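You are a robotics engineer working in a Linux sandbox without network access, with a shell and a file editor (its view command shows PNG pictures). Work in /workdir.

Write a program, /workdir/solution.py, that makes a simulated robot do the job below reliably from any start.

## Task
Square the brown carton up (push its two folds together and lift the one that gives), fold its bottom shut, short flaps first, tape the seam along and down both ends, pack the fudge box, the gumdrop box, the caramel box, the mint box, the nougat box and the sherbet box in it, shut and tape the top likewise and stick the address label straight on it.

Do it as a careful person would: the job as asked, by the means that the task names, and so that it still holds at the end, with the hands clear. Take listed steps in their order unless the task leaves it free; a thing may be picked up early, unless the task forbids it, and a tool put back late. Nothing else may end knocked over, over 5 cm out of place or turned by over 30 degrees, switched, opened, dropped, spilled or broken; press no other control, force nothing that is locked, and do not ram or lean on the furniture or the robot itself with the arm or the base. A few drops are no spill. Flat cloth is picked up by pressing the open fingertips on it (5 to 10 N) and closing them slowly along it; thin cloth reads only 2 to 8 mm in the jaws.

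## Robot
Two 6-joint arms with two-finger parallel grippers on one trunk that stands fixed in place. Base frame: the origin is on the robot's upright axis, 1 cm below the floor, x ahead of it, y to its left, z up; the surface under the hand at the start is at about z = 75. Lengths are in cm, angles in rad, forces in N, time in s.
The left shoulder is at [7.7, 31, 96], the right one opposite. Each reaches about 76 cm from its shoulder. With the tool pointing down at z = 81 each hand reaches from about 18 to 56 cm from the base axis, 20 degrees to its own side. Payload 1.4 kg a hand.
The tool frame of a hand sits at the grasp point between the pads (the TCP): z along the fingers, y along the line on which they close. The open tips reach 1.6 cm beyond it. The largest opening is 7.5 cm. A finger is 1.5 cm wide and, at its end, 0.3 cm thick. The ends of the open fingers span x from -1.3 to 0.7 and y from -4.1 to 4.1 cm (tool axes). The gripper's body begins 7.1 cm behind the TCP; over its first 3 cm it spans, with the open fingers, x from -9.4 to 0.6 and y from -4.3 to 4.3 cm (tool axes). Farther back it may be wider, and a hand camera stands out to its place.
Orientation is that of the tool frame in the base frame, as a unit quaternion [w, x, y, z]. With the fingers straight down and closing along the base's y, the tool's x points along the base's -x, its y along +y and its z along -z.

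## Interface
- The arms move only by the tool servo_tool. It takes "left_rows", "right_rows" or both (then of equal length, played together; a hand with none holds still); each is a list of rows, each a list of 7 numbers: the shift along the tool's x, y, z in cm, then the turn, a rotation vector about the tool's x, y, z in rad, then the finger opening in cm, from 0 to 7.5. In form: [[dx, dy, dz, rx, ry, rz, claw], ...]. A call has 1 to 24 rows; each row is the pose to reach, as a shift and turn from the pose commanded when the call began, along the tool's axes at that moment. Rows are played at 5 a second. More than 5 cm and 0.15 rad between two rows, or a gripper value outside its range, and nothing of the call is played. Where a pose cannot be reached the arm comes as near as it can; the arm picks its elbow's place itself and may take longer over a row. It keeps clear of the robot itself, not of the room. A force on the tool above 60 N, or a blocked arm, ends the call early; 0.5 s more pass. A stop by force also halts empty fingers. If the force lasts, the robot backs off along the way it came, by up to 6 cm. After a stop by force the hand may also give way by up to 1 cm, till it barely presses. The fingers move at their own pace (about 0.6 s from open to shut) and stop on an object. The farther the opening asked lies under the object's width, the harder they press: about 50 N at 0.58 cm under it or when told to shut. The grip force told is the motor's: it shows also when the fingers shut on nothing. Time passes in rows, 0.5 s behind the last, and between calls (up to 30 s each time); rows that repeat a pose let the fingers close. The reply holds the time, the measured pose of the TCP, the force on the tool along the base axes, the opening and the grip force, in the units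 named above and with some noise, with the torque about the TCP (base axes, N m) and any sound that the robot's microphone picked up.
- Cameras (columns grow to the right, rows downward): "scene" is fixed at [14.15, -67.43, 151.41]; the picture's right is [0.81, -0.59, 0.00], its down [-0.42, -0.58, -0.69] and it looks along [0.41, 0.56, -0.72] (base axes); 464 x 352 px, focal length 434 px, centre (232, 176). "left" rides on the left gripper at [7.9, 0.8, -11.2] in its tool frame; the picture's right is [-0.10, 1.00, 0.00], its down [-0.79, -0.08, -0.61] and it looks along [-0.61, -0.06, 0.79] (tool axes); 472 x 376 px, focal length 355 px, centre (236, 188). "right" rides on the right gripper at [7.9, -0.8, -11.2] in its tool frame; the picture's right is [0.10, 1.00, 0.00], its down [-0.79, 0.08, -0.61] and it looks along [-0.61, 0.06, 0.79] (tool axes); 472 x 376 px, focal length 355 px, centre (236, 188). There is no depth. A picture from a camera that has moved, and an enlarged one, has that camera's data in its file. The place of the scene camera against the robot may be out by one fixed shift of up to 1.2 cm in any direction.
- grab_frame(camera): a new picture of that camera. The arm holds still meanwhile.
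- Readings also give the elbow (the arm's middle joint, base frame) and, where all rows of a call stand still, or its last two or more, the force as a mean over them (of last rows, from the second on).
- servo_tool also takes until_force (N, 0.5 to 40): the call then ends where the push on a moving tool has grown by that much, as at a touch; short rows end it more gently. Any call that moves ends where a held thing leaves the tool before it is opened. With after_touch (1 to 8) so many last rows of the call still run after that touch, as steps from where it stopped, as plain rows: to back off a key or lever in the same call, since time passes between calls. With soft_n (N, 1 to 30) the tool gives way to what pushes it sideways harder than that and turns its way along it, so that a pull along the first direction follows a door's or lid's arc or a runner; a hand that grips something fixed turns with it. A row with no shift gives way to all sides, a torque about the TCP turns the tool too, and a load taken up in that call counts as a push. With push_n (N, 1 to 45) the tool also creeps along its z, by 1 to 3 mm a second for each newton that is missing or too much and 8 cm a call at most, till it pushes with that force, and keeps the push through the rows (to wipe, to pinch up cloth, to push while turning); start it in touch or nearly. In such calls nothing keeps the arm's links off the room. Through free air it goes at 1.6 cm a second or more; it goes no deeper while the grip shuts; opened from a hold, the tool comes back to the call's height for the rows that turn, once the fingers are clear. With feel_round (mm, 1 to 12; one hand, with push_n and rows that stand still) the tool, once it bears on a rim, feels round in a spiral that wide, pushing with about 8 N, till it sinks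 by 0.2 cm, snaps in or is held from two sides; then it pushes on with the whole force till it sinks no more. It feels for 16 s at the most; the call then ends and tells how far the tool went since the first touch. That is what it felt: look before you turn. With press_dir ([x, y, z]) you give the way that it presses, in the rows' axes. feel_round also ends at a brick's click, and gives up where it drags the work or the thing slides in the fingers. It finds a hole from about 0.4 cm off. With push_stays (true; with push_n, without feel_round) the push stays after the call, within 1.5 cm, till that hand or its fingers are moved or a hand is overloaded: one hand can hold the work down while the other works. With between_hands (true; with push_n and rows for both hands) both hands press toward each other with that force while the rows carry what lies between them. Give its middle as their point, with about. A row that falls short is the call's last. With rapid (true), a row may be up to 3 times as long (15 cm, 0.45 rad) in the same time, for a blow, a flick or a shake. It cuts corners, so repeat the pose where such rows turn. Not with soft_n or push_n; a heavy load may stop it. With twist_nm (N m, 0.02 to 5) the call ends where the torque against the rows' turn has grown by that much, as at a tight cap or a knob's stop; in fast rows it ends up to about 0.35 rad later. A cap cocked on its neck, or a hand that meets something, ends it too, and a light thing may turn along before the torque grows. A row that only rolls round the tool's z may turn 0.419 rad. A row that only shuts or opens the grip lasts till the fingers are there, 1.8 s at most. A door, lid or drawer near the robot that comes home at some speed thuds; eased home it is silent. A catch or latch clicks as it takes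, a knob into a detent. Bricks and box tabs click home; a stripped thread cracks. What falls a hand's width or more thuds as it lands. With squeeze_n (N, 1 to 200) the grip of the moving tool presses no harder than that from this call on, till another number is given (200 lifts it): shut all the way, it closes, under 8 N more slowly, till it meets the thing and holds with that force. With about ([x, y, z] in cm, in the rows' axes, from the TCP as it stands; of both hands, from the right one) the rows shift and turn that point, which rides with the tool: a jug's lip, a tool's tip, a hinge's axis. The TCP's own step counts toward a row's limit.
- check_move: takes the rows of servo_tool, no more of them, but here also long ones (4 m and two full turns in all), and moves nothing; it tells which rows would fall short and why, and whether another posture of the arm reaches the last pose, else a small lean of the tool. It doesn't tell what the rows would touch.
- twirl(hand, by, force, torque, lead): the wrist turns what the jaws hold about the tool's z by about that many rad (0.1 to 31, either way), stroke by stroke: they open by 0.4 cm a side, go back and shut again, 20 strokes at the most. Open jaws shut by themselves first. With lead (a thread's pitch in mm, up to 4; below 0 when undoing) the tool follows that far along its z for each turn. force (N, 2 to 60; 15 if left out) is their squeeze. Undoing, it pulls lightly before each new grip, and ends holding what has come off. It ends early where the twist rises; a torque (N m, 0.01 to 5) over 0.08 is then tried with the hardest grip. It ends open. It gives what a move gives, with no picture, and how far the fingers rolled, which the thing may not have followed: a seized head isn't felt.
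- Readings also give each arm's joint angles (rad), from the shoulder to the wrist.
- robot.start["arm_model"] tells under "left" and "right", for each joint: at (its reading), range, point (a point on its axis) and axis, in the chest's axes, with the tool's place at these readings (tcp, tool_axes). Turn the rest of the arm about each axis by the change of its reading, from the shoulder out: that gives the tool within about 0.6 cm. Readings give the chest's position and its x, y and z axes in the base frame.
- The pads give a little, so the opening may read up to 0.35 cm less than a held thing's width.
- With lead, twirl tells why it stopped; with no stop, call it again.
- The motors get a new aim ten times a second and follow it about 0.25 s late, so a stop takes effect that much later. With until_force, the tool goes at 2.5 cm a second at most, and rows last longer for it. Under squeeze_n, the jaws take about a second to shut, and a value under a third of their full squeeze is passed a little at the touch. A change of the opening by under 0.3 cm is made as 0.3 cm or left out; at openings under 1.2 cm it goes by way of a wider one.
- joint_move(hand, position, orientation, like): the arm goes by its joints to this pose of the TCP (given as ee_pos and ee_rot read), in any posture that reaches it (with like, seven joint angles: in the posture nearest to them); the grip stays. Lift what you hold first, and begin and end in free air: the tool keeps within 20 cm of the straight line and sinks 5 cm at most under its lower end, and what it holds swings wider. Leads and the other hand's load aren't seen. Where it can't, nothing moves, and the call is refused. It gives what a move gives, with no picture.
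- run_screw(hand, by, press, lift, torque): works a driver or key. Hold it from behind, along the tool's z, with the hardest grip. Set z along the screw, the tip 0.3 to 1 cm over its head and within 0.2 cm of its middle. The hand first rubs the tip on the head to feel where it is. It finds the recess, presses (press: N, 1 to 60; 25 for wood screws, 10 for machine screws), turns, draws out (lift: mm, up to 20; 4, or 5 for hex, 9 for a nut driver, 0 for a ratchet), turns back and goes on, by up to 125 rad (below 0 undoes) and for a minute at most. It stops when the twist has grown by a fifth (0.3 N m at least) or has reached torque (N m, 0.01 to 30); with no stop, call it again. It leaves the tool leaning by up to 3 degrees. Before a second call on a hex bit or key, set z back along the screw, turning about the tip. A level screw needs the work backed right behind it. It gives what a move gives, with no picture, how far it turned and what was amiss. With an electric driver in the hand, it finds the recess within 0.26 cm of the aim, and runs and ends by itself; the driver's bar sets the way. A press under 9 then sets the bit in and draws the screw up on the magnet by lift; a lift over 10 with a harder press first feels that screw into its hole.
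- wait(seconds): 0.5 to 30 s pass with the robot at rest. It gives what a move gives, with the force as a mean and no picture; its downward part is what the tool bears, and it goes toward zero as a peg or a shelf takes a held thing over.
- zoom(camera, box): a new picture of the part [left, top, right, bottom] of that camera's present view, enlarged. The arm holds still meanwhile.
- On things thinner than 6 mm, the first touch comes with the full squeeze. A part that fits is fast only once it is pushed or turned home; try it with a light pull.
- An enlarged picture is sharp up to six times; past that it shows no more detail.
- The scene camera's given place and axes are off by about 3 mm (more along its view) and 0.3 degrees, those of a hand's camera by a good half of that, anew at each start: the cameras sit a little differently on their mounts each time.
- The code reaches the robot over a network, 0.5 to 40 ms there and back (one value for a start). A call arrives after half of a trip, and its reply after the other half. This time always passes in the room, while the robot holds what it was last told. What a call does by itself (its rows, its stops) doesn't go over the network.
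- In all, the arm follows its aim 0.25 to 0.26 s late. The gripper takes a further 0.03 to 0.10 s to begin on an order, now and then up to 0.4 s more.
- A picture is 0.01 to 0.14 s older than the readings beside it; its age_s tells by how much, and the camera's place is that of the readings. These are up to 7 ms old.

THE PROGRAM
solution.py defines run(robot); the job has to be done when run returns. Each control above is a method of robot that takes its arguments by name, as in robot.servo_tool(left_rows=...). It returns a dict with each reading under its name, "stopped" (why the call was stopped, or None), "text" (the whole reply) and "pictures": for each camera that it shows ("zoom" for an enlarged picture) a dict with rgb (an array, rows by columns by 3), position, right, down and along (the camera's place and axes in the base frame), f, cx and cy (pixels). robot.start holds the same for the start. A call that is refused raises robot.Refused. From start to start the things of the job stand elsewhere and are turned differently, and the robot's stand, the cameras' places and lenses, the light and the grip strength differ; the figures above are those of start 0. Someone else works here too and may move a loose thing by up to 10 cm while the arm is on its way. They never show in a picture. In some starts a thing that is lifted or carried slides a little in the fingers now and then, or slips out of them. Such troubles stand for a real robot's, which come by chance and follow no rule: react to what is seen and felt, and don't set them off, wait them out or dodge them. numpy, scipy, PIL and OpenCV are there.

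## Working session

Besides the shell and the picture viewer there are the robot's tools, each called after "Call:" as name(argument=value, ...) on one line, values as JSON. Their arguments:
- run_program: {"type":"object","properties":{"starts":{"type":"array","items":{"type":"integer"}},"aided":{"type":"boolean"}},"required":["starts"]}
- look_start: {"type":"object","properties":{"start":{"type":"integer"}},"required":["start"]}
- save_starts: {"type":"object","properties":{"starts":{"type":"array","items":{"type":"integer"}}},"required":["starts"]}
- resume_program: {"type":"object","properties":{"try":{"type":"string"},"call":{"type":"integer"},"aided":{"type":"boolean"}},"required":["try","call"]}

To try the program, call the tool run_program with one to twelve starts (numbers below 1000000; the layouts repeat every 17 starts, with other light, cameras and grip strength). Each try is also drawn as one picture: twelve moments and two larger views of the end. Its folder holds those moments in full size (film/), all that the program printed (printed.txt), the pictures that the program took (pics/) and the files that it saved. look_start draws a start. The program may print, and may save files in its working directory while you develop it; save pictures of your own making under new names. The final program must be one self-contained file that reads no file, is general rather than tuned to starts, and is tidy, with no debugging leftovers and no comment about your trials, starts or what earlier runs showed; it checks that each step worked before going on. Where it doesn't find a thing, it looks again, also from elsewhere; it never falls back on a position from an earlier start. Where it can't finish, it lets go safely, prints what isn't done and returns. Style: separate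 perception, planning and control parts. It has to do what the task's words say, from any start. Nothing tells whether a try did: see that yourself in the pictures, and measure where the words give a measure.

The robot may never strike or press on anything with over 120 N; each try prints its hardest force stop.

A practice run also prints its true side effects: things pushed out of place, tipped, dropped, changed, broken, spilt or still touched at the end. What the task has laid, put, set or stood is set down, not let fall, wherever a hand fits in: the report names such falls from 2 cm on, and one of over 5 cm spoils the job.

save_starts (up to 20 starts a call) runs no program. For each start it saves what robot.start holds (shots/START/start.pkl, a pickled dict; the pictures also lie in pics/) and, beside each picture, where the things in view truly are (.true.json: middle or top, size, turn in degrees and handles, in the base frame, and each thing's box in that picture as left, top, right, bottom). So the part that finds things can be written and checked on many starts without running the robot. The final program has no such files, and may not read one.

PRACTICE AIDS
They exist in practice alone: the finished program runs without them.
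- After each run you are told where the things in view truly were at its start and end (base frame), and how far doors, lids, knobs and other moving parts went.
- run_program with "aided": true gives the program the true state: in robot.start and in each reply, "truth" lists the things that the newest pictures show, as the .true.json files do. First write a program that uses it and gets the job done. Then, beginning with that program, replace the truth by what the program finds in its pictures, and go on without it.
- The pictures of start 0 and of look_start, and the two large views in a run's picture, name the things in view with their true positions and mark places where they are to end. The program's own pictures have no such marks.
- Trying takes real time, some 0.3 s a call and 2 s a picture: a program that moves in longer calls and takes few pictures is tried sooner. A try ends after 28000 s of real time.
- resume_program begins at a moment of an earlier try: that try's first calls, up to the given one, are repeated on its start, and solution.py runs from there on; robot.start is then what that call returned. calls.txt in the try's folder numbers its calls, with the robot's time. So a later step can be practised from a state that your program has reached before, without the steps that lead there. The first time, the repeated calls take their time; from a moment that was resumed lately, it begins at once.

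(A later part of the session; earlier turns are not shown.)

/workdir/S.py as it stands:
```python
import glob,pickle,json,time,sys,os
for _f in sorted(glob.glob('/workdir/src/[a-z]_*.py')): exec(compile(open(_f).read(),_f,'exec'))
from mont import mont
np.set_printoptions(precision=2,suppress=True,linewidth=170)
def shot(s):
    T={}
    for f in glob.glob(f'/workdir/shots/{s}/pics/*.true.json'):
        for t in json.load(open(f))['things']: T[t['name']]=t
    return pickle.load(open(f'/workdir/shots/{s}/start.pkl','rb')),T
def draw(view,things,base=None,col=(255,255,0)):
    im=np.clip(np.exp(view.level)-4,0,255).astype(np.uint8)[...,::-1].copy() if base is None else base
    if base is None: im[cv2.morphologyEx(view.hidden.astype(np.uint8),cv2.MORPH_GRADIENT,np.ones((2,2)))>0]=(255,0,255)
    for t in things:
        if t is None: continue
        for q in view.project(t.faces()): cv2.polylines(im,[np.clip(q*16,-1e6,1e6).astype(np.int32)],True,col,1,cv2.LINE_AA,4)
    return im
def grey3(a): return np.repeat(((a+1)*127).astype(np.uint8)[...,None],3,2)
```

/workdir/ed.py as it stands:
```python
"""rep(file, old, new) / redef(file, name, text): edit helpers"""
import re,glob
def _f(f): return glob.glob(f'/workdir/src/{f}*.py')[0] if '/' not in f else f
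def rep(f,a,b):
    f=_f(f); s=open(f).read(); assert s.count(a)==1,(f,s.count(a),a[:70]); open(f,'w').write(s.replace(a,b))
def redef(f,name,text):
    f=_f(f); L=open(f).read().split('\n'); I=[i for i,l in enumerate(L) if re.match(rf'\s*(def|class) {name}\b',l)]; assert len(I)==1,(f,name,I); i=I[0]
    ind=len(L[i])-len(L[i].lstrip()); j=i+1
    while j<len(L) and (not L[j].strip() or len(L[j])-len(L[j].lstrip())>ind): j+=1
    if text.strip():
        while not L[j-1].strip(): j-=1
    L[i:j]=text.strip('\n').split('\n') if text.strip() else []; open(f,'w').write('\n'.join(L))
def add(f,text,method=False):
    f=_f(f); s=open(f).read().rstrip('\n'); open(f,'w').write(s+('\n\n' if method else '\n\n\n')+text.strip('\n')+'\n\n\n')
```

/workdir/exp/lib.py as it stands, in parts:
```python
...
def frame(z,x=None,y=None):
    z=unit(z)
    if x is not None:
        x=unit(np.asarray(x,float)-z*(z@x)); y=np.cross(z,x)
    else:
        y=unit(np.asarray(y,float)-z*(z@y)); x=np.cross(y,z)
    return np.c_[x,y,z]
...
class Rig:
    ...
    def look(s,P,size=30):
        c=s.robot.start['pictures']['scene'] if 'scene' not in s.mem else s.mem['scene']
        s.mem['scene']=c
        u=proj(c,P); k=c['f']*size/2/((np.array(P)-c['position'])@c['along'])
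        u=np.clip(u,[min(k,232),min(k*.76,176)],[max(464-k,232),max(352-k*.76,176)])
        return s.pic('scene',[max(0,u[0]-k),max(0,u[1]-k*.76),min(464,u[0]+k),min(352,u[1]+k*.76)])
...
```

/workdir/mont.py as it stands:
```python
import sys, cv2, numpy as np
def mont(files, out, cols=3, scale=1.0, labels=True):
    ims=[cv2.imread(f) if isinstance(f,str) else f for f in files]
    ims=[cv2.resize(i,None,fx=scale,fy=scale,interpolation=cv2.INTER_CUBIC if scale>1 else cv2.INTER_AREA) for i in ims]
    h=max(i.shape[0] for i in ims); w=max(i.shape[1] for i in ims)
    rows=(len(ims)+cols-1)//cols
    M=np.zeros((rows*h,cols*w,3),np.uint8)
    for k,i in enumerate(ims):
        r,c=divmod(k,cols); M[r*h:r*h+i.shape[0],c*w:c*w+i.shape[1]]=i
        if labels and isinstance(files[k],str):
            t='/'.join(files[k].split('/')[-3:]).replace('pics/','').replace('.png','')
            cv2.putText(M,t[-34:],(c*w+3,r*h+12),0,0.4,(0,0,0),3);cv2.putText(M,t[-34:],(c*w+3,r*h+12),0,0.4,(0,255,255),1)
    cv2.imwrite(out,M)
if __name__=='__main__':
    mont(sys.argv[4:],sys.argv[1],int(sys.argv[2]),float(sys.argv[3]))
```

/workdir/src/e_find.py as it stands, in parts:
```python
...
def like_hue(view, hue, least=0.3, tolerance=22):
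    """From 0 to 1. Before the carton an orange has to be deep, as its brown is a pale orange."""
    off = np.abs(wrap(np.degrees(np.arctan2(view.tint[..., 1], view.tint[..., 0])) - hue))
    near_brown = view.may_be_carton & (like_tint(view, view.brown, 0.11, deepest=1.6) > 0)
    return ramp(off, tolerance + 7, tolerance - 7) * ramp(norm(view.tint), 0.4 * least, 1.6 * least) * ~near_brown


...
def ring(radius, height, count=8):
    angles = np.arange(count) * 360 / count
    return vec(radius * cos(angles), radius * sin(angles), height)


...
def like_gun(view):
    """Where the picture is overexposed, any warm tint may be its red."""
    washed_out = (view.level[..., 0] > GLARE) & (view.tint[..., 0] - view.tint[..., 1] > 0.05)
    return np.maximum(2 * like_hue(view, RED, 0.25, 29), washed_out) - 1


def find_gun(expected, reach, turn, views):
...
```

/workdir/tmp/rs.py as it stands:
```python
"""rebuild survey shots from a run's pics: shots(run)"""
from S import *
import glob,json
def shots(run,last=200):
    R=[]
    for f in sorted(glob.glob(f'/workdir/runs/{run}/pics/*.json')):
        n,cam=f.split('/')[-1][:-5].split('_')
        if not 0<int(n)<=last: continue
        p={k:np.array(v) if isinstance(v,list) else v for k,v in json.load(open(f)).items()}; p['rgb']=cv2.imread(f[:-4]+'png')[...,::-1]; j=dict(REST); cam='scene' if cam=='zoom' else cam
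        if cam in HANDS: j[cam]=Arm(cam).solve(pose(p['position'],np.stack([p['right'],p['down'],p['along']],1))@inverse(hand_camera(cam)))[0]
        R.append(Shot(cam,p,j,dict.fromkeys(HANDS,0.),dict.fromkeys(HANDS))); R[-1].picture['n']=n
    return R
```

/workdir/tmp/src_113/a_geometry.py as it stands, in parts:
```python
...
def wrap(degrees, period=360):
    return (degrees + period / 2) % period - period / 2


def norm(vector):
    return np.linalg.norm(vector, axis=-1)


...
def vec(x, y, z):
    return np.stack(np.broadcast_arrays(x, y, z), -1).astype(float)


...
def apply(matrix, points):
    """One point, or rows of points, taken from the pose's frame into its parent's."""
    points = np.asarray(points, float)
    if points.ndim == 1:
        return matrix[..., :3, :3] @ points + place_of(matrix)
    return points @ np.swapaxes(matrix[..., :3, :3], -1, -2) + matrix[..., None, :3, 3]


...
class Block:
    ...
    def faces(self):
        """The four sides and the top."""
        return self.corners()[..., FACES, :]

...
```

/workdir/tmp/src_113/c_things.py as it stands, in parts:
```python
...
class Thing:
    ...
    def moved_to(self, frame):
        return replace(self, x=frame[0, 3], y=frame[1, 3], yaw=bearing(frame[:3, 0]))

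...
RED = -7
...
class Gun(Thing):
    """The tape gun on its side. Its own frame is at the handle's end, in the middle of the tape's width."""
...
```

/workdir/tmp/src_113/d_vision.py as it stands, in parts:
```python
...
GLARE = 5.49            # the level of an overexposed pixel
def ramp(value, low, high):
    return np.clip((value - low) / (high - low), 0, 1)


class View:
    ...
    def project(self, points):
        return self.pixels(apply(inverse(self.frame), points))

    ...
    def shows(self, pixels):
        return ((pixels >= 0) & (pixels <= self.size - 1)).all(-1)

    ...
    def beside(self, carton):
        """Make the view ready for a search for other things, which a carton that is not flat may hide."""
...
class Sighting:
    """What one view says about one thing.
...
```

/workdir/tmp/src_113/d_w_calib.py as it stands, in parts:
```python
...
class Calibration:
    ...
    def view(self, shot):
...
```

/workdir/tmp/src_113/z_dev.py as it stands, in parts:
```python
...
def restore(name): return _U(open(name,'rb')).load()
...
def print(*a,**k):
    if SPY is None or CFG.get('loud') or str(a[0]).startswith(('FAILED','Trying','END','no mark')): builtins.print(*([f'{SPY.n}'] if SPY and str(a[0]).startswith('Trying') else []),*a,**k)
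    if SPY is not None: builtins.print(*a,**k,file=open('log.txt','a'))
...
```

```bash
cd /workdir && export PYTHONPATH=$PYTHONPATH:.:tmp OMP_NUM_THREADS=1 OPENBLAS_NUM_THREADS=1; grep -n "^#\|Trying\|gun " runs/113_start130/log.txt | cut -c1-130 | grep -v "^.*#1[0-7]"; ./show find_gun look_at_gun fit_seed agreement Sighting like_hue best_contrast; cat tmp/gl.py
```

```text
1:#0 look over the  @64 28s
7:#1 lay the tape g @85 2s
71:Trying again: a move was cut short (stopped in row 6 (left hand): the held thing left the tool; the commanded pose is now the m
88:#2 make room for  @397 27s
117:#3 square the car @456 4s
123:#4 stand it botto @476 1s
153:#5 fold the short @566 8s
174:#6 fold the long  @628 7s
175:Trying again: the gun is not to be seen
180:Trying again: the gun is not to be seen
190:Trying again: the gun is not to be seen
195:Trying again: the gun is not to be seen
206:Trying again: the gun is not to be seen
211:Trying again: the gun is not to be seen
219:   819 gun slide -0.3
220:   820 start gun centre [ 0.2 -1.  -0.4] handle [ 6.2 -1.1 -0.5] roller [18.  -0.3 -6.2]  T(39.9,-5.9,-43) t0 c88 bb53 fb53 rb
233:   834 half gun centre [ 0.  -1.1 -0.4] handle [ 6.  -1.3 -0.5] roller [2.2 0.4 1.1]  T(40.0,-5.8,-43) t0 c88 bb90 fb90 lb92 r
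250:   852 end gun centre [ 0.4 -1.7 -0.4] handle [ 6.4 -1.9 -0.5] roller [-17.8   0.4   7. ]  T(39.9,-6.0,-43) t0 c88 bb90 fb90 l
255:#7 tape the botto @870 44s
261:#8 lay the carton @892 2s
267:#9 stand it on it @909 1s
402:#18 fold the long  @1314 5s
416:   1357 gun slide 2.5
422:Trying again: the tape gun has slid in the fingers
436:   1439 gun slide 1.9
442:Trying again: the tape gun has slid in the fingers
453:Trying again: the gun is not to be seen
466:   1574 gun slide 1.8
467:   1575 start gun centre [-16.3  -4.3  -6.7] handle [ 7.  -0.9 -1.8] roller [18.1 -0.3 -6.1]  T(44.9,-16.5,-47) t0 c89 bt52 ft
484:Trying again: the roller does not get over the edge
498:   1662 gun slide 1.8
499:   1663 start gun centre [-16.3  -4.3  -7. ] handle [ 6.7 -0.9 -1.7] roller [18.  -0.3 -6.2]  T(44.9,-16.5,-47) t0 c89 bt52 ft
516:Trying again: the roller does not get over the edge
# e_find.py
def find_gun(expected, reach, turn, views):
    along = np.arange(1, 12, 1.5)
    inside = np.vstack([vec(along, 0, 3.5), Gun.ROLL + ring(2.5, 5.4)])
    outside = np.vstack([vec(along, 4 * (-1) ** np.arange(8), 3.5), Gun.ROLL + ring(5, 5.4)])
    seed, contrast = best_contrast(around(expected, reach, 1.5, range(-turn, turn + 1, 8)), views,
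                                   [like_gun(view) / 2 for view in views], inside, outside)
    if contrast < 0.35:
        return None
    return fit_seed(seed, dict(x=1, y=1.5, yaw=5), views, like_gun)[0]
# i_eyes.py
    def look_at_gun(self):
        gun = self.place.gun
        self.place.gun = self.look_for(gun, lambda reach, views: find_gun(gun, 1.4 * reach, 60 if reach < 10 else 180, views),
                                       ('right', 'right'), 10)
        return self.place.gun
# e_find.py
def fit_seed(seed, spread, views, likeness):
    """Fit a roughly found thing; gives it and its score, or None if the pictures do not bear it out."""
    sightings = [Sighting(view, likeness(view)) for view in best_views(seed, views)]
    if not sightings:
        return None, 0
    thing, score = search(seed, spread, sightings)
    thing = refine(thing, {name: 3 if name == 'yaw' else sigma / 3 for name, sigma in spread.items()}, sightings)
    if np.median([agreement(thing, sighting)[0] for sighting in sightings]) < 0.7:
        return None, 0
    return thing, score
# d_vision.py
def agreement(thing, sighting):
    """The share of the thing's visible outline that looks like it, and the share of it that is visible."""
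    view, corners = sighting.view, thing.faces().reshape(-1, 3)
    pixels = np.clip(view.project(corners), -view.size, 2 * view.size)
    spots = np.stack(grid(*np.linspace(pixels.min(0), pixels.max(0), 40).T), -1)
    spots = spots[beyond_outline(apply(inverse(view.frame), thing.faces()), view.rays(spots)) < 0]
    likeness = view.sample(sighting.likeness, spots) * view.shows(spots)
    return (likeness > 0).sum() / max(1, (likeness != 0).sum()), (likeness != 0).sum() / max(1, len(spots))
# d_vision.py
class Sighting:
    """What one view says about one thing.

    `likeness` gives for each pixel how much it looks like the thing: from -1, over 0 where the
    picture cannot tell, to 1.
    """

    def __init__(self, view, likeness):
        self.view = view
        self.likeness = np.where(view.hidden, np.maximum(likeness, 0), likeness).astype(np.float32)

    def attend(self, points, slack):
        """Prepare to score guesses that lie within `slack` of the points."""
        view = self.view
        self.density = view.focal / norm(points.mean(0) - place_of(view.frame))
        pixels = view.project(points)
        low = np.clip(pixels.min(0) - slack * self.density, 0, view.size - 1)
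        high = np.clip(pixels.max(0) + slack * self.density, low + 1, view.size)
        step = max(1., np.sqrt(np.prod(high - low) / 1500))
        spots = np.stack(grid(np.arange(low[0], high[0], step), np.arange(low[1], high[1], step)), -1)
        spots += np.random.default_rng(0).uniform(-0.5, 0.5, spots.shape) * step
        self.rays = view.rays(spots)
        self.gains = view.sample(cv2.GaussianBlur(self.likeness, (0, 0), step / 4), spots) * (step / self.density) ** 2
        slopes = [cv2.Sobel(view.level, cv2.CV_32F, *order, scale=1 / 8) for order in ((1, 0), (0, 1))]
        reach = max(1, int(0.2 * self.density))
        self.edges = np.stack([cv2.GaussianBlur(
            cv2.dilate(ramp(np.abs(slopes[0] * np.float32(cos(angle)) + slopes[1] * np.float32(sin(angle))).max(-1),
                            0.015, 0.06) * ~view.hidden, np.ones((2 * reach + 1,) * 2)), (0, 0), reach)
            for angle in range(0, 180, 30)]) - 0.3 * ~view.hidden

    def score(self, faces):
        """For each guess: the area of likeness that it covers, and the length of edges that it explains."""
        seen = apply(inverse(self.view.frame), faces)
        area = (beyond_outline(seen, self.rays) < 0) @ self.gains
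        starts = seen.reshape(len(seen), -1, 1, 3)
        runs = np.roll(seen, -1, -2).reshape(starts.shape) - starts
        points = starts + runs * np.linspace(0.1, 0.9, 5)[:, None]
        pixels = self.view.pixels(points)
        ways = pixels[:, :, 3:4] - pixels[:, :, 2:3]
        bins = np.rint(np.arctan2(ways[..., 0], -ways[..., 1]) * 6 / np.pi).astype(int) % 6
        index = np.clip(np.rint(pixels), 0, self.view.size - 1).astype(int)
        shown = self.view.shows(pixels) & ~covered(seen, points.reshape(len(seen), -1, 3)).reshape(pixels.shape[:-1])
        length = (self.edges[bins, index[..., 1], index[..., 0]] * shown * norm(ways)).sum((1, 2)) / self.density
        return area + 0.3 * length

    def contour(self, near=None, most=250):
        """Rays along the border of what looks like the thing, where nothing hides it."""
        inside = (self.likeness > 0).astype(np.uint8)
        inside = cv2.morphologyEx(inside, cv2.MORPH_OPEN, np.ones((3, 3)))
        border = (inside > cv2.erode(inside, np.ones((3, 3)))) & (cv2.erode(self.likeness, np.ones((5, 5))) < -0.4)
        pixels = np.argwhere(border & ~self.view.hidden)[:, ::-1]
        smooth = cv2.GaussianBlur(self.likeness, (0, 0), 1.)
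        slope = np.stack([self.view.sample(cv2.Sobel(smooth, cv2.CV_32F, *order, scale=1 / 8), pixels)
                          for order in ((1, 0), (0, 1))], -1)
        depth = np.clip(self.view.sample(smooth, pixels) / (norm(slope) + 1e-6), -2, 2)
        rays = self.view.rays(pixels - depth[:, None] * unit(slope))
        if near is not None:
            faces, slack = near
            seen = apply(inverse(self.view.frame), faces)
            rays = rays[np.abs(beyond_outline(seen, rays)) * norm(seen).mean() < slack]
        return rays[::len(rays) // most + 1]
# e_find.py
def like_hue(view, hue, least=0.3, tolerance=22):
    """From 0 to 1. Before the carton an orange has to be deep, as its brown is a pale orange."""
    off = np.abs(wrap(np.degrees(np.arctan2(view.tint[..., 1], view.tint[..., 0])) - hue))
    near_brown = view.may_be_carton & (like_tint(view, view.brown, 0.11, deepest=1.6) > 0)
    return ramp(off, tolerance + 7, tolerance - 7) * ramp(norm(view.tint), 0.4 * least, 1.6 * least) * ~near_brown
# e_find.py
def best_contrast(guesses, views, images, inside, outside):
    """The guess for which the images, over all views, are highest at `inside` against `outside`."""
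    points = apply(guesses.frame, np.vstack([inside, outside])).astype(np.float32)
    total, count = np.zeros((2, len(points)))
    for view, image in zip(views, images):
        pixels = view.project(points)
        values = np.where(view.shows(pixels), view.sample(np.where(view.hidden, np.nan, image), pixels), np.nan)
        steps = np.clip(values[:, :len(inside)] - values[:, len(inside):], -1, 1)
        total, count = total + np.nansum(steps, 1), count + np.isfinite(steps).sum(1)
    contrast = total / (count + 0.25 * len(inside) * np.sqrt(len(views)))
    return guesses.moved_to(guesses.frame[contrast.argmax()]), contrast.max()
from S import *
import S,sys,glob
for r in sys.argv[1:]:
    last=None
    J=restore(sorted(glob.glob(f'runs/{r}/mark1.pkl'))[0])[0]; print(r,'home',J.gun_home.place[:2].round(),round(J.gun_home.yaw),'rest',J.gun_rest.place[:2].round(),round(J.gun_rest.yaw),'label',J.place.label.place[:2].round(),[(e.place[:2].round(),round(e.yaw)) for e in J.place.edges])
    for p in sorted(glob.glob(f'runs/{r}/look*.pkl')):
        d=restore(p)
        if d['name']!='look_at_gun': continue
        t=d['truth'].get('red tape gun'); g=d['r']
        s=(g and (g.place[:2].round().tolist(),round(g.yaw)), t and (np.round(t['centre']).tolist(),t['yaw']+90,t['tilt']))
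        if not last or s[1]!=last[1]: print('  ',p[-8:-4],*s)
        last=s
```

```bash
cd /workdir && export PYTHONPATH=$PYTHONPATH:.:tmp OMP_NUM_THREADS=1 OPENBLAS_NUM_THREADS=1; cat > tmp/gv.py <<'E'
"""pictures and likeness of a gun look: gv.py look.pkl [n]"""
from S import *
import sys
d=restore(sys.argv[1]); T=[]; n=int(sys.argv[2]) if len(sys.argv)>2 else 6
for sh in d['shots'][:n]:
    v=d['cal'].view(sh); im=np.clip(np.exp(v.level)-4,0,255).astype(np.uint8)[...,::-1].copy(); lk=np.dstack([(127+127*Sighting(v,like_gun(v)).likeness).astype(np.uint8)]*3).copy()
    for g,c in ((d['before'].gun,(0,255,0)),(d['r'],(0,0,255))):
        if isinstance(g,Gun):
            for f in g.faces(): cv2.polylines(lk,[np.rint(v.project(f)).astype(np.int32)],True,c,1)
    T.append(np.vstack([cv2.resize(x,(250,195)) for x in (im,lk)]))
cv2.imwrite('tmp/m.png',np.hstack(T))
E
python - <<'E'
from S import *
import glob
for p in sorted(glob.glob('runs/113_start130/look*.pkl')):
    d=restore(p)
    if d['name']=='look_at_gun':
        t=d['truth'].get('red tape gun'); g=d['r']
        print(p[-8:-4],len(d['shots']),isinstance(g,Gun) and (g.place[:2].round(1).tolist(),round(g.yaw)), t and (np.round(t['centre']).tolist(),t['yaw']+90,t['tilt']))
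E
python tmp/gv.py $(ls runs/113_start130/look06[3-9]*.pkl | head -1)
```

```text
0070 3 ([14.2, -65.0], 8) ([29.0, -60.0, 77.0], 96.0, 0)
0075 3 ([14.3, -65.0], 9) ([29.0, -60.0, 77.0], 96.0, 0)
0645 9 False ([25.0, -64.0, 77.0], 120.0, 0)
0666 9 False ([25.0, -64.0, 77.0], 120.0, 0)
0681 6 ([23.7, -67.0], -151) ([25.0, -64.0, 77.0], 120.0, 0)
0691 6 ([12.3, -73.8], 32) ([25.0, -64.0, 77.0], 120.0, 0)
0718 9 False ([25.0, -64.0, 77.0], 120.0, 0)
0743 6 ([23.5, -66.8], -149) ([25.0, -64.0, 77.0], 120.0, 0)
0753 6 ([12.4, -73.7], 32) ([25.0, -64.0, 77.0], 120.0, 0)
0780 9 False ([25.0, -64.0, 77.0], 120.0, 0)
0800 9 False ([25.0, -64.0, 77.0], 120.0, 0)
0809 3 ([12.2, -73.7], 31) ([25.0, -64.0, 77.0], 120.0, 0)
1348 3 ([12.0, -74.1], 31) ([25.0, -64.0, 77.0], 119.0, 0)
1388 6 ([23.2, -68.1], -150) ([25.0, -64.0, 77.0], 119.0, 0)
1403 9 ([12.7, -74.1], 31) ([25.0, -64.0, 77.0], 119.0, 0)
1430 9 ([23.2, -67.4], -150) ([25.0, -64.0, 77.0], 120.0, 0)
1475 9 ([22.8, -68.9], -152) ([11.0, -77.0, 77.0], -61.0, 0)
1480 3 ([22.8, -68.8], -151) ([11.0, -77.0, 77.0], -61.0, 0)
1508 9 False ([25.0, -64.0, 77.0], 120.0, 0)
1528 9 ([22.8, -67.3], -150) ([25.0, -64.0, 77.0], 120.0, 0)
1538 6 ([11.9, -73.5], 30) ([25.0, -64.0, 77.0], 120.0, 0)
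1565 9 ([23.4, -67.3], -149) ([25.0, -64.0, 77.0], 120.0, 0)
1619 6 ([22.9, -69.1], -151) ([11.0, -77.0, 77.0], -61.0, 0)
1624 3 ([22.9, -68.6], -149) ([11.0, -77.0, 77.0], -61.0, 0)
1653 9 ([23.1, -67.1], -151) ([25.0, -64.0, 77.0], 119.0, 0)
```

View /workdir/tmp/m.png

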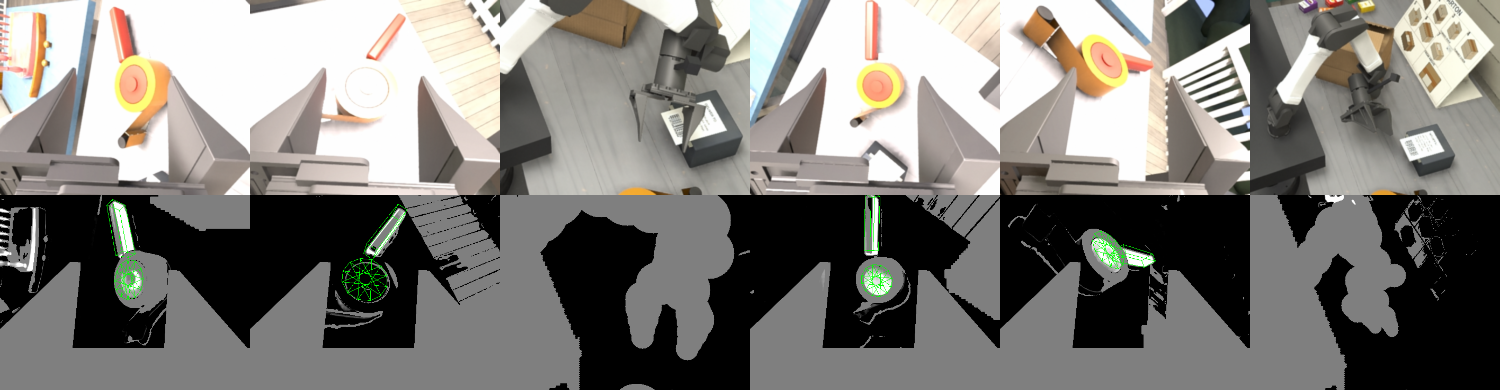

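```bash
cd /workdir && export PYTHONPATH=$PYTHONPATH:.:tmp OMP_NUM_THREADS=1 OPENBLAS_NUM_THREADS=1; ./show View | head -40; grep -n "^GLARE\|^RED" src/*.py; python - <<'E'
from S import *
d=restore('runs/113_start130/look0645.pkl'); g=d['before'].gun
for sh in d['shots']:
    if sh.camera=='scene': continue
    v=d['cal'].view(sh); im=np.exp(v.level)-4
    f=lambda P:np.median([im[int(p[1]),int(p[0])] for p in v.project(apply(g.frame,P)) if v.shows(p)],0).round()
    print('handle',f(vec(np.arange(2,11),0,4)),'hub',f(Gun.ROLL+ring(2.7,5.4)),'roll',f(Gun.ROLL+ring(4.6,5.4)))
E
```

```text
# d_vision.py
class View:
    """A picture, its camera's pose, and where the robot may be in the way.

    A tint is (log red/green, log blue/green): shading hardly changes it.
    """

    def __init__(self, picture, frame):
        self.frame, self.focal = frame, picture['f']
        self.centre = np.array([picture['cx'], picture['cy']]) - 0.5
        self.level = np.log(cv2.GaussianBlur(picture['rgb'].astype(np.float32), (0, 0), 0.8) + 4)
        self.light = self.level.max(-1)
        self.tint = self.level[..., ::2] - self.level[..., 1:2]
        self.size = np.array(self.light.shape[::-1])
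        self.hidden = np.zeros(self.light.shape, bool)
        self.may_be_carton = ~self.hidden
        self.grey, self.brown, self.table_light = np.zeros(2), CARTON_TINT, np.median(self.light)

    def rays(self, pixels):
        """Unit directions in the camera's frame."""
        slope = (pixels - self.centre) / self.focal
        return unit(vec(slope[..., 0], slope[..., 1], 1))

    def pixels(self, seen):
        """Pixels of points given in the camera's frame."""
        return seen[..., :2] / np.maximum(seen[..., 2:], 0.1) * self.focal + self.centre

    def project(self, points):
        return self.pixels(apply(inverse(self.frame), points))

    def on_level(self, pixels, height):
        rays = self.rays(pixels) @ self.frame[:3, :3].T
        return place_of(self.frame) + rays * (height - self.frame[2, 3]) / np.minimum(rays[..., 2:], -1e-3)

    def shows(self, pixels):
        return ((pixels >= 0) & (pixels <= self.size - 1)).all(-1)

    def sample(self, image, pixels):
        index = np.clip(np.rint(pixels), 0, self.size - 1).astype(int)
        return image[index[..., 1], index[..., 0]]
src/c_things.py:168:RED = -7
src/d_vision.py:6:GLARE = 5.49            # the level of an overexposed pixel
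handle [248. 190. 163.] hub [255. 188. 133.] roll [255. 255. 133.]
handle [255. 208. 178.] hub [255. 255. 255.] roll [255. 255. 255.]
handle [255. 247. 223.] hub [255. 171. 136.] roll [255. 255. 118.]
handle [246. 189. 167.] hub [254. 182. 121.] roll [254. 253. 148.]
handle [250. 212. 186.] hub [255. 245. 224.] roll [255. 255. 249.]
handle [248. 195. 166.] hub [255. 230. 184.] roll [254. 254. 198.]
```

```bash
cd /workdir && export PYTHONPATH=$PYTHONPATH:.:tmp OMP_NUM_THREADS=1 OPENBLAS_NUM_THREADS=1; python - <<'E'
from ed import *
redef('e_','like_gun','''def like_gun(view):
    """Where the picture is overexposed, any warm tint may be its red. Beside a table that is all white, pink is."""
    red, blue = np.moveaxis(view.tint, -1, 0)
    washed_out = (view.level[..., 0] > GLARE) & (red - blue > 0.05)
    if np.mean(view.level.min(-1)[~view.hidden] > GLARE) > 0.2:
        washed_out = (view.level[..., 0] > GLARE - 0.1) * (blue > -0.25 - red) * (blue > -0.5) * 2 * ramp(red - blue, 0.03, 0.12)
    return np.maximum(2 * like_hue(view, RED, 0.25, 29), washed_out) - 1
''')
E
cat > tmp/gr.py <<'E'
"""replay gun looks: gr.py RUN.."""
from S import *
import sys,glob
for r in sys.argv[1:]:
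  for run in sorted(glob.glob(f'runs/{r}*')):
    out=[]
    for p in sorted(glob.glob(run+'/look*.pkl')):
        d=restore(p)
        if d['name']!='look_at_gun': continue
        t=d['truth'].get('red tape gun'); P=d['before']; hv=[];k=0;g=None
        if not t: continue
        for sh in d['shots']:
            v=d['cal'].view(sh)
            if sh.camera!='scene': hv.append(v); continue
            reach=(4,13,26)[min(k,2)]; k+=1
            g=find_gun(P.gun,1.4*reach,60 if reach<10 else 180,[w.beside(P.carton) for w in hv+[v]])
            if g: break
        out.append('%s:%d:'%(p[-8:-4],k)+('none' if not g else '%.1f/%d'%(norm((apply(g.own_frame,vec(15.35,1.69,0))-apply(d['G'],t['centre']))[:2]),wrap(g.yaw-t['yaw']))))
    print(run[5:],*out)
E
python tmp/gr.py 113_start130 113_start14
```

```text
113_start130 0070:1:0.6/3 0075:1:0.4/3 0645:2:0.2/1 0666:2:0.5/1 0681:2:0.4/2 0691:1:19.7/163 0718:2:0.6/0 0743:2:0.5/1 0753:2:0.6/1 0780:2:0.4/1 0800:2:18.4/-179 0809:1:0.1/1 1348:1:0.3/2 1388:2:18.5/-177 1403:1:18.5/-179 1430:2:0.4/1 1475:3:0.5/1 1480:1:0.6/1 1508:2:0.5/0 1528:2:18.5/-179 1538:1:18.3/178 1565:2:0.5/1 1619:2:1.1/1 1624:1:0.8/2 1653:2:0.5/1
113_start140 0071:1:0.5/1 0076:1:0.5/1 0589:1:0.3/0 1139:1:0.5/1
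113_start142 0067:1:0.4/2 0072:1:0.5/2 0572:1:0.7/2 0677:1:0.6/1 0682:1:0.4/2 0698:1:0.4/3 1260:1:0.6/3 1410:1:0.7/0
113_start143 0066:1:0.6/1 0071:1:0.5/1
113_start144 0067:1:0.4/2 0072:1:0.3/3 0644:1:0.5/3 1198:1:0.7/2 1215:1:0.7/3 1220:1:0.7/2 1237:1:0.4/2 1253:1:0.5/3
113_start145 0066:1:0.2/4 0071:1:0.5/3 0557:1:0.3/3
113_start146 0069:1:0.6/0 0074:1:0.6/1 0635:1:0.4/2 1141:1:0.6/3 1279:1:0.2/2
113_start148 0066:1:0.3/1 0070:1:0.4/0 0600:1:0.3/2 0634:1:0.2/1 0668:1:0.3/1 1151:1:0.3/2 1292:1:0.4/1
113_start149 0066:1:0.3/0 0071:1:0.3/0 0501:1:0.3/1 1034:1:0.2/0 1173:1:0.3/1
```

```bash
cd /workdir && export PYTHONPATH=$PYTHONPATH:.:tmp OMP_NUM_THREADS=1 OPENBLAS_NUM_THREADS=1; python tmp/gv.py runs/113_start130/look1388.pkl
```

```text
(no output)
```

View /workdir/tmp/m.png

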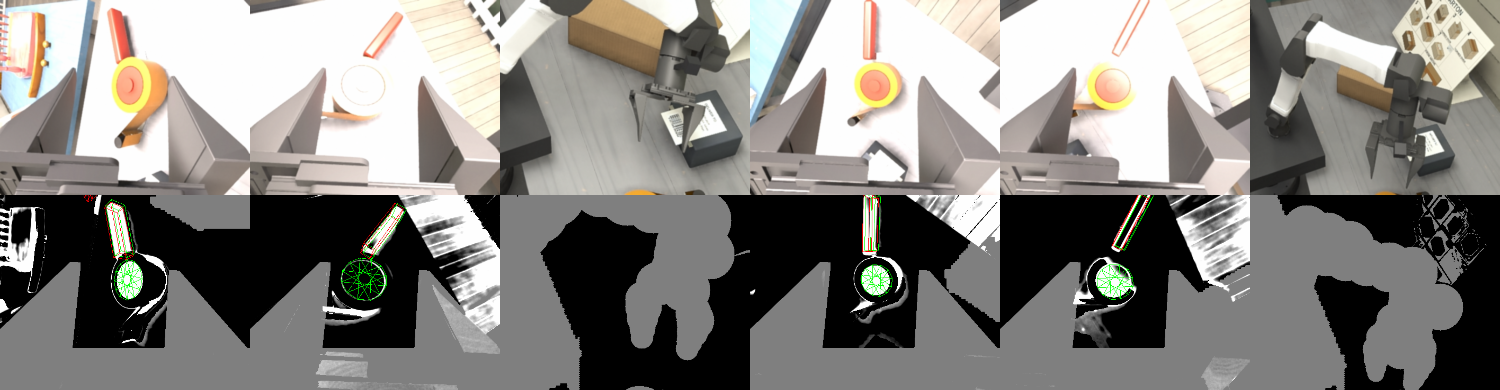

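```bash
cd /workdir && export PYTHONPATH=$PYTHONPATH:.:tmp OMP_NUM_THREADS=1 OPENBLAS_NUM_THREADS=1; python - <<'E'
from ed import *
rep('e_','''    return guesses.moved_to(guesses.frame[contrast.argmax()]), contrast.max()''','''    best = (contrast * np.sqrt(count)).argmax()
    return guesses.moved_to(guesses.frame[best]), contrast[best]''')
E
python tmp/gr.py 113_start130 112_start13; ./show best_views; cat tmp/sr.py | head -30; cat tmp/lb2.py
```

```text
113_start130 0070:1:0.6/3 0075:1:0.4/3 0645:2:0.2/1 0666:2:0.5/1 0681:2:0.4/2 0691:1:19.7/163 0718:2:0.6/0 0743:2:0.5/1 0753:2:0.6/1 0780:2:0.4/1 0800:3:0.2/2 0809:1:0.1/1 1348:1:0.3/2 1388:2:0.7/1 1403:1:18.5/-179 1430:2:0.4/1 1475:3:0.5/1 1480:1:0.6/1 1508:2:0.5/0 1528:3:0.2/2 1538:1:18.6/179 1565:2:0.5/1 1619:2:0.9/1 1624:1:0.8/2 1653:2:0.5/1
112_start130 0069:1:0.5/3 0075:1:0.4/3
112_start133 0067:1:0.6/0 0073:1:0.9/0
112_start136 0067:1:0.1/0 0073:1:0.2/2 0445:1:0.6/0 1123:1:0.4/2 1259:1:0.3/2
112_start138 0068:1:0.5/0 0074:1:0.4/0 0421:1:0.5/0 0989:1:0.5/2 1119:1:0.7/3
112_start139 0068:1:0.5/0 0074:1:0.5/0 0361:1:0.6/1 0892:1:0.5/1 0927:1:0.2/3 1059:1:0.6/1
# e_find.py
def best_views(thing, views, most=5):
    """The views that show the thing whole and largest."""
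    corners = thing.faces().reshape(-1, 3)

    def worth(view):
        pixels = view.project(corners)
        share = (view.shows(pixels) & ~view.sample(view.hidden, pixels)).mean()
        return (share - 0.55) * min(10., view.focal / norm(place_of(view.frame) - thing.place))

    return [view for view in sorted(views, key=worth)[::-1][:most] if worth(view) > 0]
"""regression of the survey's box search over saved runs"""
from S import *
import S,sys,glob,time
from rs import shots
from multiprocessing import Pool
def one(run):
    try: job=restore(f'runs/{run}/mark0.pkl')[0]
    except Exception as e: return run,'nomark'
    P=job.place; cal=job.eyes.calibration; old=dict(P.boxes); P.boxes.clear()
    last=int(open(f'runs/{run}/log.txt').read().split('#0')[1].split('@')[1].split()[0])
    views=[cal.view(s).beside(P.carton) for s in shots(run,last)]
    if not views: return run,'nopics'
    miss=job.eyes.find_things(views)
    return run,miss,{n:(round(float(norm(b.place-old[n].place)),1),round(float(wrap(b.yaw-old[n].yaw,180))),b.size.round(1).tolist()) for n,b in P.boxes.items() if norm(b.place-old[n].place)>0.6 or abs(wrap(b.yaw-old[n].yaw,180))>6 or b.size[2]>b.size[1]}
runs={}
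for f in sorted(glob.glob('runs/09[2-9]*/mark0.pkl')+glob.glob('runs/1*/mark0.pkl')): r=f.split('/')[1]; runs[r.split('_')[1]]=r
with Pool(2) as p: R=p.map(one,list(runs.values()),1)
print(len(R)); [print(r) for r in R if r[1] or r[2]]
"""replay box looks with the present code; prints the bad ones: lb2.py RUN.."""
from S import *
import S,glob,sys
from multiprocessing import Pool
def one(p):
    d=restore(p)
    if d['name']!='look_at_box': return
    n=d['a'][0]; t=d['truth'].get(n+' box')
    if not t or t['tilt']>5 or t['centre'][2]<70: return
    P=d['before']; box=P.boxes[n]; shots=d['shots']; k=0; b=None; hv=[]; sc=[]
    fs=S.fit_seed
    def f(*a):
        r=fs(*a); sc.append(round(float(r[1]),2)); return r
    S.fit_seed=f
    for sh in shots:
        v=d['cal'].view(sh)
        if sh.camera!='scene': hv.append(v); continue
        b=find_box(n,box,(4,13,26)[k],[w.beside(P.carton) for w in hv+[v]],P.things(box)); k+=1
        if b: break
    S.fit_seed=fs
    if b is None: return p,n,None,sc
    return p,n,np.r_[apply(inverse(b.middle)@d['G'],t['centre']),wrap(b.yaw-t['yaw']-90,180),b.size[0]/t['size'][1]-1,b.size[2]/t['size'][2]-1],sc,b.place[:2].round(),len(hv)
if __name__=='__main__':
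    R=[r for r in Pool(2).map(one,sorted(sum((glob.glob(f'runs/{a}*/look*.pkl') for a in sys.argv[1:]),[]))) if r]
    E=np.array([r[2] for r in R if r[2] is not None]); print(len(R),'looks; rms',np.sqrt((E**2).mean(0)).round(2),'median',np.median(np.abs(E),0).round(2))
    for r in R:
        if r[2] is None or (np.abs(r[2])>[.7,.6,.5,7,.1,.15]).any(): print(r[0][5:-4],r[1],None if r[2] is None else r[2].round(1),*r[3:])
```

```bash
cd /workdir && ./show glance viewpoints close_up check_boxes box_grasps wall_touches Room room_of plan_transfer search | grep -v '^$'; grep -n "def beside" -A14 src/d_vision.py; grep -n "def holds" -A6 src/c_things.py
```

```text
# i_eyes.py
    def glance(self, hand, target, distances, unlike=(), steepness=35, side=None):
        """Views of the target from a handy posture: one, or none if there is no way.
        If it can, the camera keeps away from the views `unlike`, and on the given `side` of the target.
        """
        hands, room = self.hands, room_of(self.place)
        if hands.busy(hand) or hands.load[hand] is not None:
            return []
        arm, (middles, radii) = hands.arm[hand], hands.balls(OTHER[hand])
        room = replace(room, balls=(middles, radii - 3.5 * hands.busy(OTHER[hand])))
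        joints = viewpoints(hand, arm, target, distances, room, steepness)
        if not len(joints):
            return []
        cost = norm((joints - hands.joints(hand)) * [1.5, 1, 1, 1, 1, 0.7])
        sights = unit(place_of(arm.tool(joints) @ hand_camera(hand)) - target)
        if side is not None:
            cost += 8 * norm(sights - unit(side))
        for view in unlike:
            cost += 6 * ramp(norm(sights - unit(place_of(view.frame) - target)), 0.6, 0)
        middles, radii = arm.balls(joints, 0)
        scene_line = np.linspace(target, place_of(self.overview.frame), 20)
        cost += 3 * ramp((cdist(middles.reshape(-1, 3), scene_line).min(1).reshape(-1, len(radii)) - radii).min(1), 16, 0)
        for index in np.argsort(cost)[:3]:
            with contextlib.suppress(Trouble):
                hands.travel(hand, joints[index], room)
                hands.grip(**{hand: OPEN})
                return [self.view(hand)]
        return []
# f_planning.py
def viewpoints(hand, arm, target, distances, room, steepness=45):
    """Postures from which the hand's camera looks past the fingertips at the target."""
    camera = hand_camera(hand)
    sight = ATTITUDES[:, :3, :3] @ camera[:3, :3] @ unit([0, -0.2, 1])
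    steep = sight[:, 2] < -sin(steepness)
    ranges = np.random.default_rng(0).uniform(*distances, (steep.sum(), 1))
    tools = pose(target - sight[steep] * ranges, ATTITUDES[steep, :3, :3]) @ pose(-place_of(camera))
    joints, margins = arm.solve(tools)
    joints = joints[(margins > 0.12) & (np.abs(joints[:, 0]) < 1.3) & (joints[:, 1] > -0.3)]
    return joints[room.clearances(*arm.balls(joints, OPEN)).min(-1) > 3.5]
# i_eyes.py
    def close_up(self, point, size):
        """The scene camera's view of about so many cm round a point."""
        whole = self.overview
        half = whole.size / 2 * min(1., whole.focal * size / norm(point - place_of(whole.frame)) / whole.size[1])
        middle = np.clip(whole.project(point), half, whole.size - half)
        return self.view('scene', [*(middle - half), *(middle + half)])
# i_eyes.py
    def check_boxes(self):
        """Look over the boxes on the table, and find again those that do not show where they were."""
        boxes = self.place.boxes
        middle = np.mean([box.place for box in boxes.values()], 0)
        views = self.glance('left', middle, (38, 55), steepness=55) + [self.close_up(middle, 55)]
        for name, box in list(boxes.items()):
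            seen = [agreement(box, Sighting(view, like_box(view, name, box.place))) for view in views]
            matches = [match for match, visible in seen if visible > 0.5]
            if box in self.fallen or max(matches, default=1) < 0.6:
                with contextlib.suppress(Trouble):
                    self.look_at_box(name)
# g_plans.py
def box_grasps(box, along, pitch, flip, roll=0, skew=0):
    """Tool poses in the box's frame, with the fingertips just over the table and the pads about `along` the box."""
    up = max(0.2, box.size[2] - 3.2) + 0.9 * np.abs(sin(pitch)) + 4 * np.abs(sin(roll))
    tip = shift(along, 0, up) @ rot_z(flip + skew) @ shift(-1.2 * sin(pitch)) @ rot_x(roll) @ rot_y(180 + pitch)
    return tip @ pose(-FINGERTIP)
# g_plans.py
def wall_touches(hand, carton, goal, along, room):
    """A point on a long wall as the standing carton goes to the goal, and the rooms; the first and last are clear of it.
    The left hand has the far wall, the right one the near wall.
    """
    ways = [carton.moved_to(blend(carton.frame, goal.frame, part)) for part in (0, 0, 0.5, 1, 1)]
    frames = [way.frame @ shift(along, -SIDE[hand] * (carton.width / 2 + CARD + out), carton.rim - 3.5)
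              for way, out in zip(ways, (3, 0, 0, 0, 3))]
    return frames, [room.plus(way.blocks()) for way in ways]
# f_planning.py
class Room:
    """What an arm has to keep clear of. Only the fingers may touch what is `grasped`."""
    table: float
    blocks: tuple = ()
    grasped: tuple = ()
    balls: tuple = ()
    def plus(self, blocks=(), grasped=(), spare=0.):
        grown = tuple(Block(block.frame, block.half + spare) for block in blocks)
        return replace(self, blocks=self.blocks + grown, grasped=self.grasped + tuple(grasped))
    def clearances(self, middles, radii):
        """For each ball."""
        distance = np.minimum.reduce([middles[..., 2] - self.table, PEDESTAL.distance(middles) - 1.8, TRUNK.distance(middles)])
        for block in self.blocks:
            distance = np.minimum(distance, block.distance(middles))
        unfingered = np.s_[..., :-2 * len(FINGER_BALLS)]
        for block in self.grasped:
            distance[unfingered] = np.minimum(distance, block.distance(middles))[unfingered]
        return np.minimum(distance - radii, (self.apart(middles, radii) - 2.5) / 2 if self.balls else np.inf)
    def apart(self, middles, radii):
        """For each ball, how far it is from the other arm."""
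        return (cdist(middles.reshape(-1, 3), self.balls[0]) - self.balls[1]).min(-1).reshape(middles.shape[:-1]) - radii
# f_planning.py
def room_of(place, *without):
    return Room(place.table, tuple(block for thing in place.things(*without) for block in thing.blocks()))
# g_plans.py
def plan_transfer(arm, box, goals, merits, room, goal_room, release, neat):
    """The index of the best goal frame, and the poses at which to take the box and to set it down there."""
    grasps, comfort = rate_picks(arm, box, room, neat)
    puts = goals[:, None] @ grasps
    ease = rate_paths(arm, from_above(puts.reshape(-1, 4, 4), 5), goal_room, release, 0).reshape(puts.shape[:2])
    goal, grasp = np.unravel_index(best_of(ease + merits[:, None] + comfort, 'move the box'), ease.shape)
    return goal, box.frame @ grasps[grasp], puts[goal, grasp]
# d_vision.py
def search(thing, spread, sightings, rounds=12, crowd=120):
    """Vary the fields named in `spread` until the thing fits the sightings; gives it and its score."""
    names, sigma = list(spread), np.array(list(spread.values()), float)
    start = np.array([getattr(thing, name) for name in names], float)
    for sighting in sightings:
        sighting.attend(thing.faces().reshape(-1, 3), 3 + 2 * spread.get('x', 0))
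    def scores(guesses):
        faces = varied(thing, names, guesses).faces()
        return sum(sighting.score(faces) for sighting in sightings) - 0.1 * norm((guesses - start) / sigma) ** 2
    dice = np.random.default_rng(0)
    guesses = np.vstack([start, start + sigma * dice.normal(size=(3 * crowd, len(names)))])
    values = scores(guesses)
    for reach, axis in zip(np.geomspace(0.7, 0.06, rounds), itertools.cycle(np.eye(len(names), dtype=bool))):
        best = np.argsort(-values)[:crowd // 8]
        steps = dice.standard_t(2, size=(crowd, len(names))) * (dice.random((crowd, len(names))) < 0.5)
        first, second, third = guesses[dice.choice(best, (3, crowd))]
        fresh = first + 0.5 * (second - third) * dice.random((crowd, 1)) + 0.6 * reach * sigma * steps
        sweep = np.where(axis, np.linspace(start - 3 * sigma, start + 3 * sigma, 17), guesses[best[0]])
        fresh = np.vstack([np.clip(fresh, start - 3 * sigma, start + 3 * sigma), sweep])
        guesses, values = np.vstack([guesses[best], fresh]), np.r_[values[best], scores(fresh)]
    return varied(thing, names, guesses[values.argmax()]), values.max()
64:    def beside(self, carton):
65-        """Make the view ready for a search for other things, which a carton that is not flat may hide."""
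66-        seen = apply(inverse(self.frame), carton.faces())
67-        mask = beyond_outline(seen, self.rays(self.lattice()).reshape(-1, 3)) < 1 / norm(seen).mean()
68-        self.may_be_carton = mask.reshape(self.hidden.shape)
69-        if carton.corner > 8:
70-            ground = apply(inverse(self.frame), self.on_level(self.lattice().reshape(-1, 2), carton.table + 1))
71-            self.hidden = self.hidden | (cv2.dilate(covered(seen, ground).reshape(self.hidden.shape).astype(np.uint8), np.ones((9, 9))) > 0)
72-        return self
73-
74-
75-def beyond_outline(faces, rays):
76-    """By what angle each ray misses the outline of the faces (negative within it), in a camera's frame."""
77-    sides = unit(np.cross(faces, np.roll(faces, -1, -2)))
78-    sides *= -np.sign((sides * faces.mean(-2, keepdims=True)).sum(-1, keepdims=True))
88:    def holds(self, box):
89-        return (np.abs(apply(inverse(self.frame), box.place))[:2] < (self.length / 2, self.width / 2)).all()
90-
91-    def opened_to(self, corner):
92-        """The lying carton after its walls have swung up, the lowest one staying in place."""
93-        moved = self.frame @ shift(self.width / 2 * (cos(corner) - cos(self.corner)))
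94-        return replace(self.moved_to(moved), corner=corner)
```

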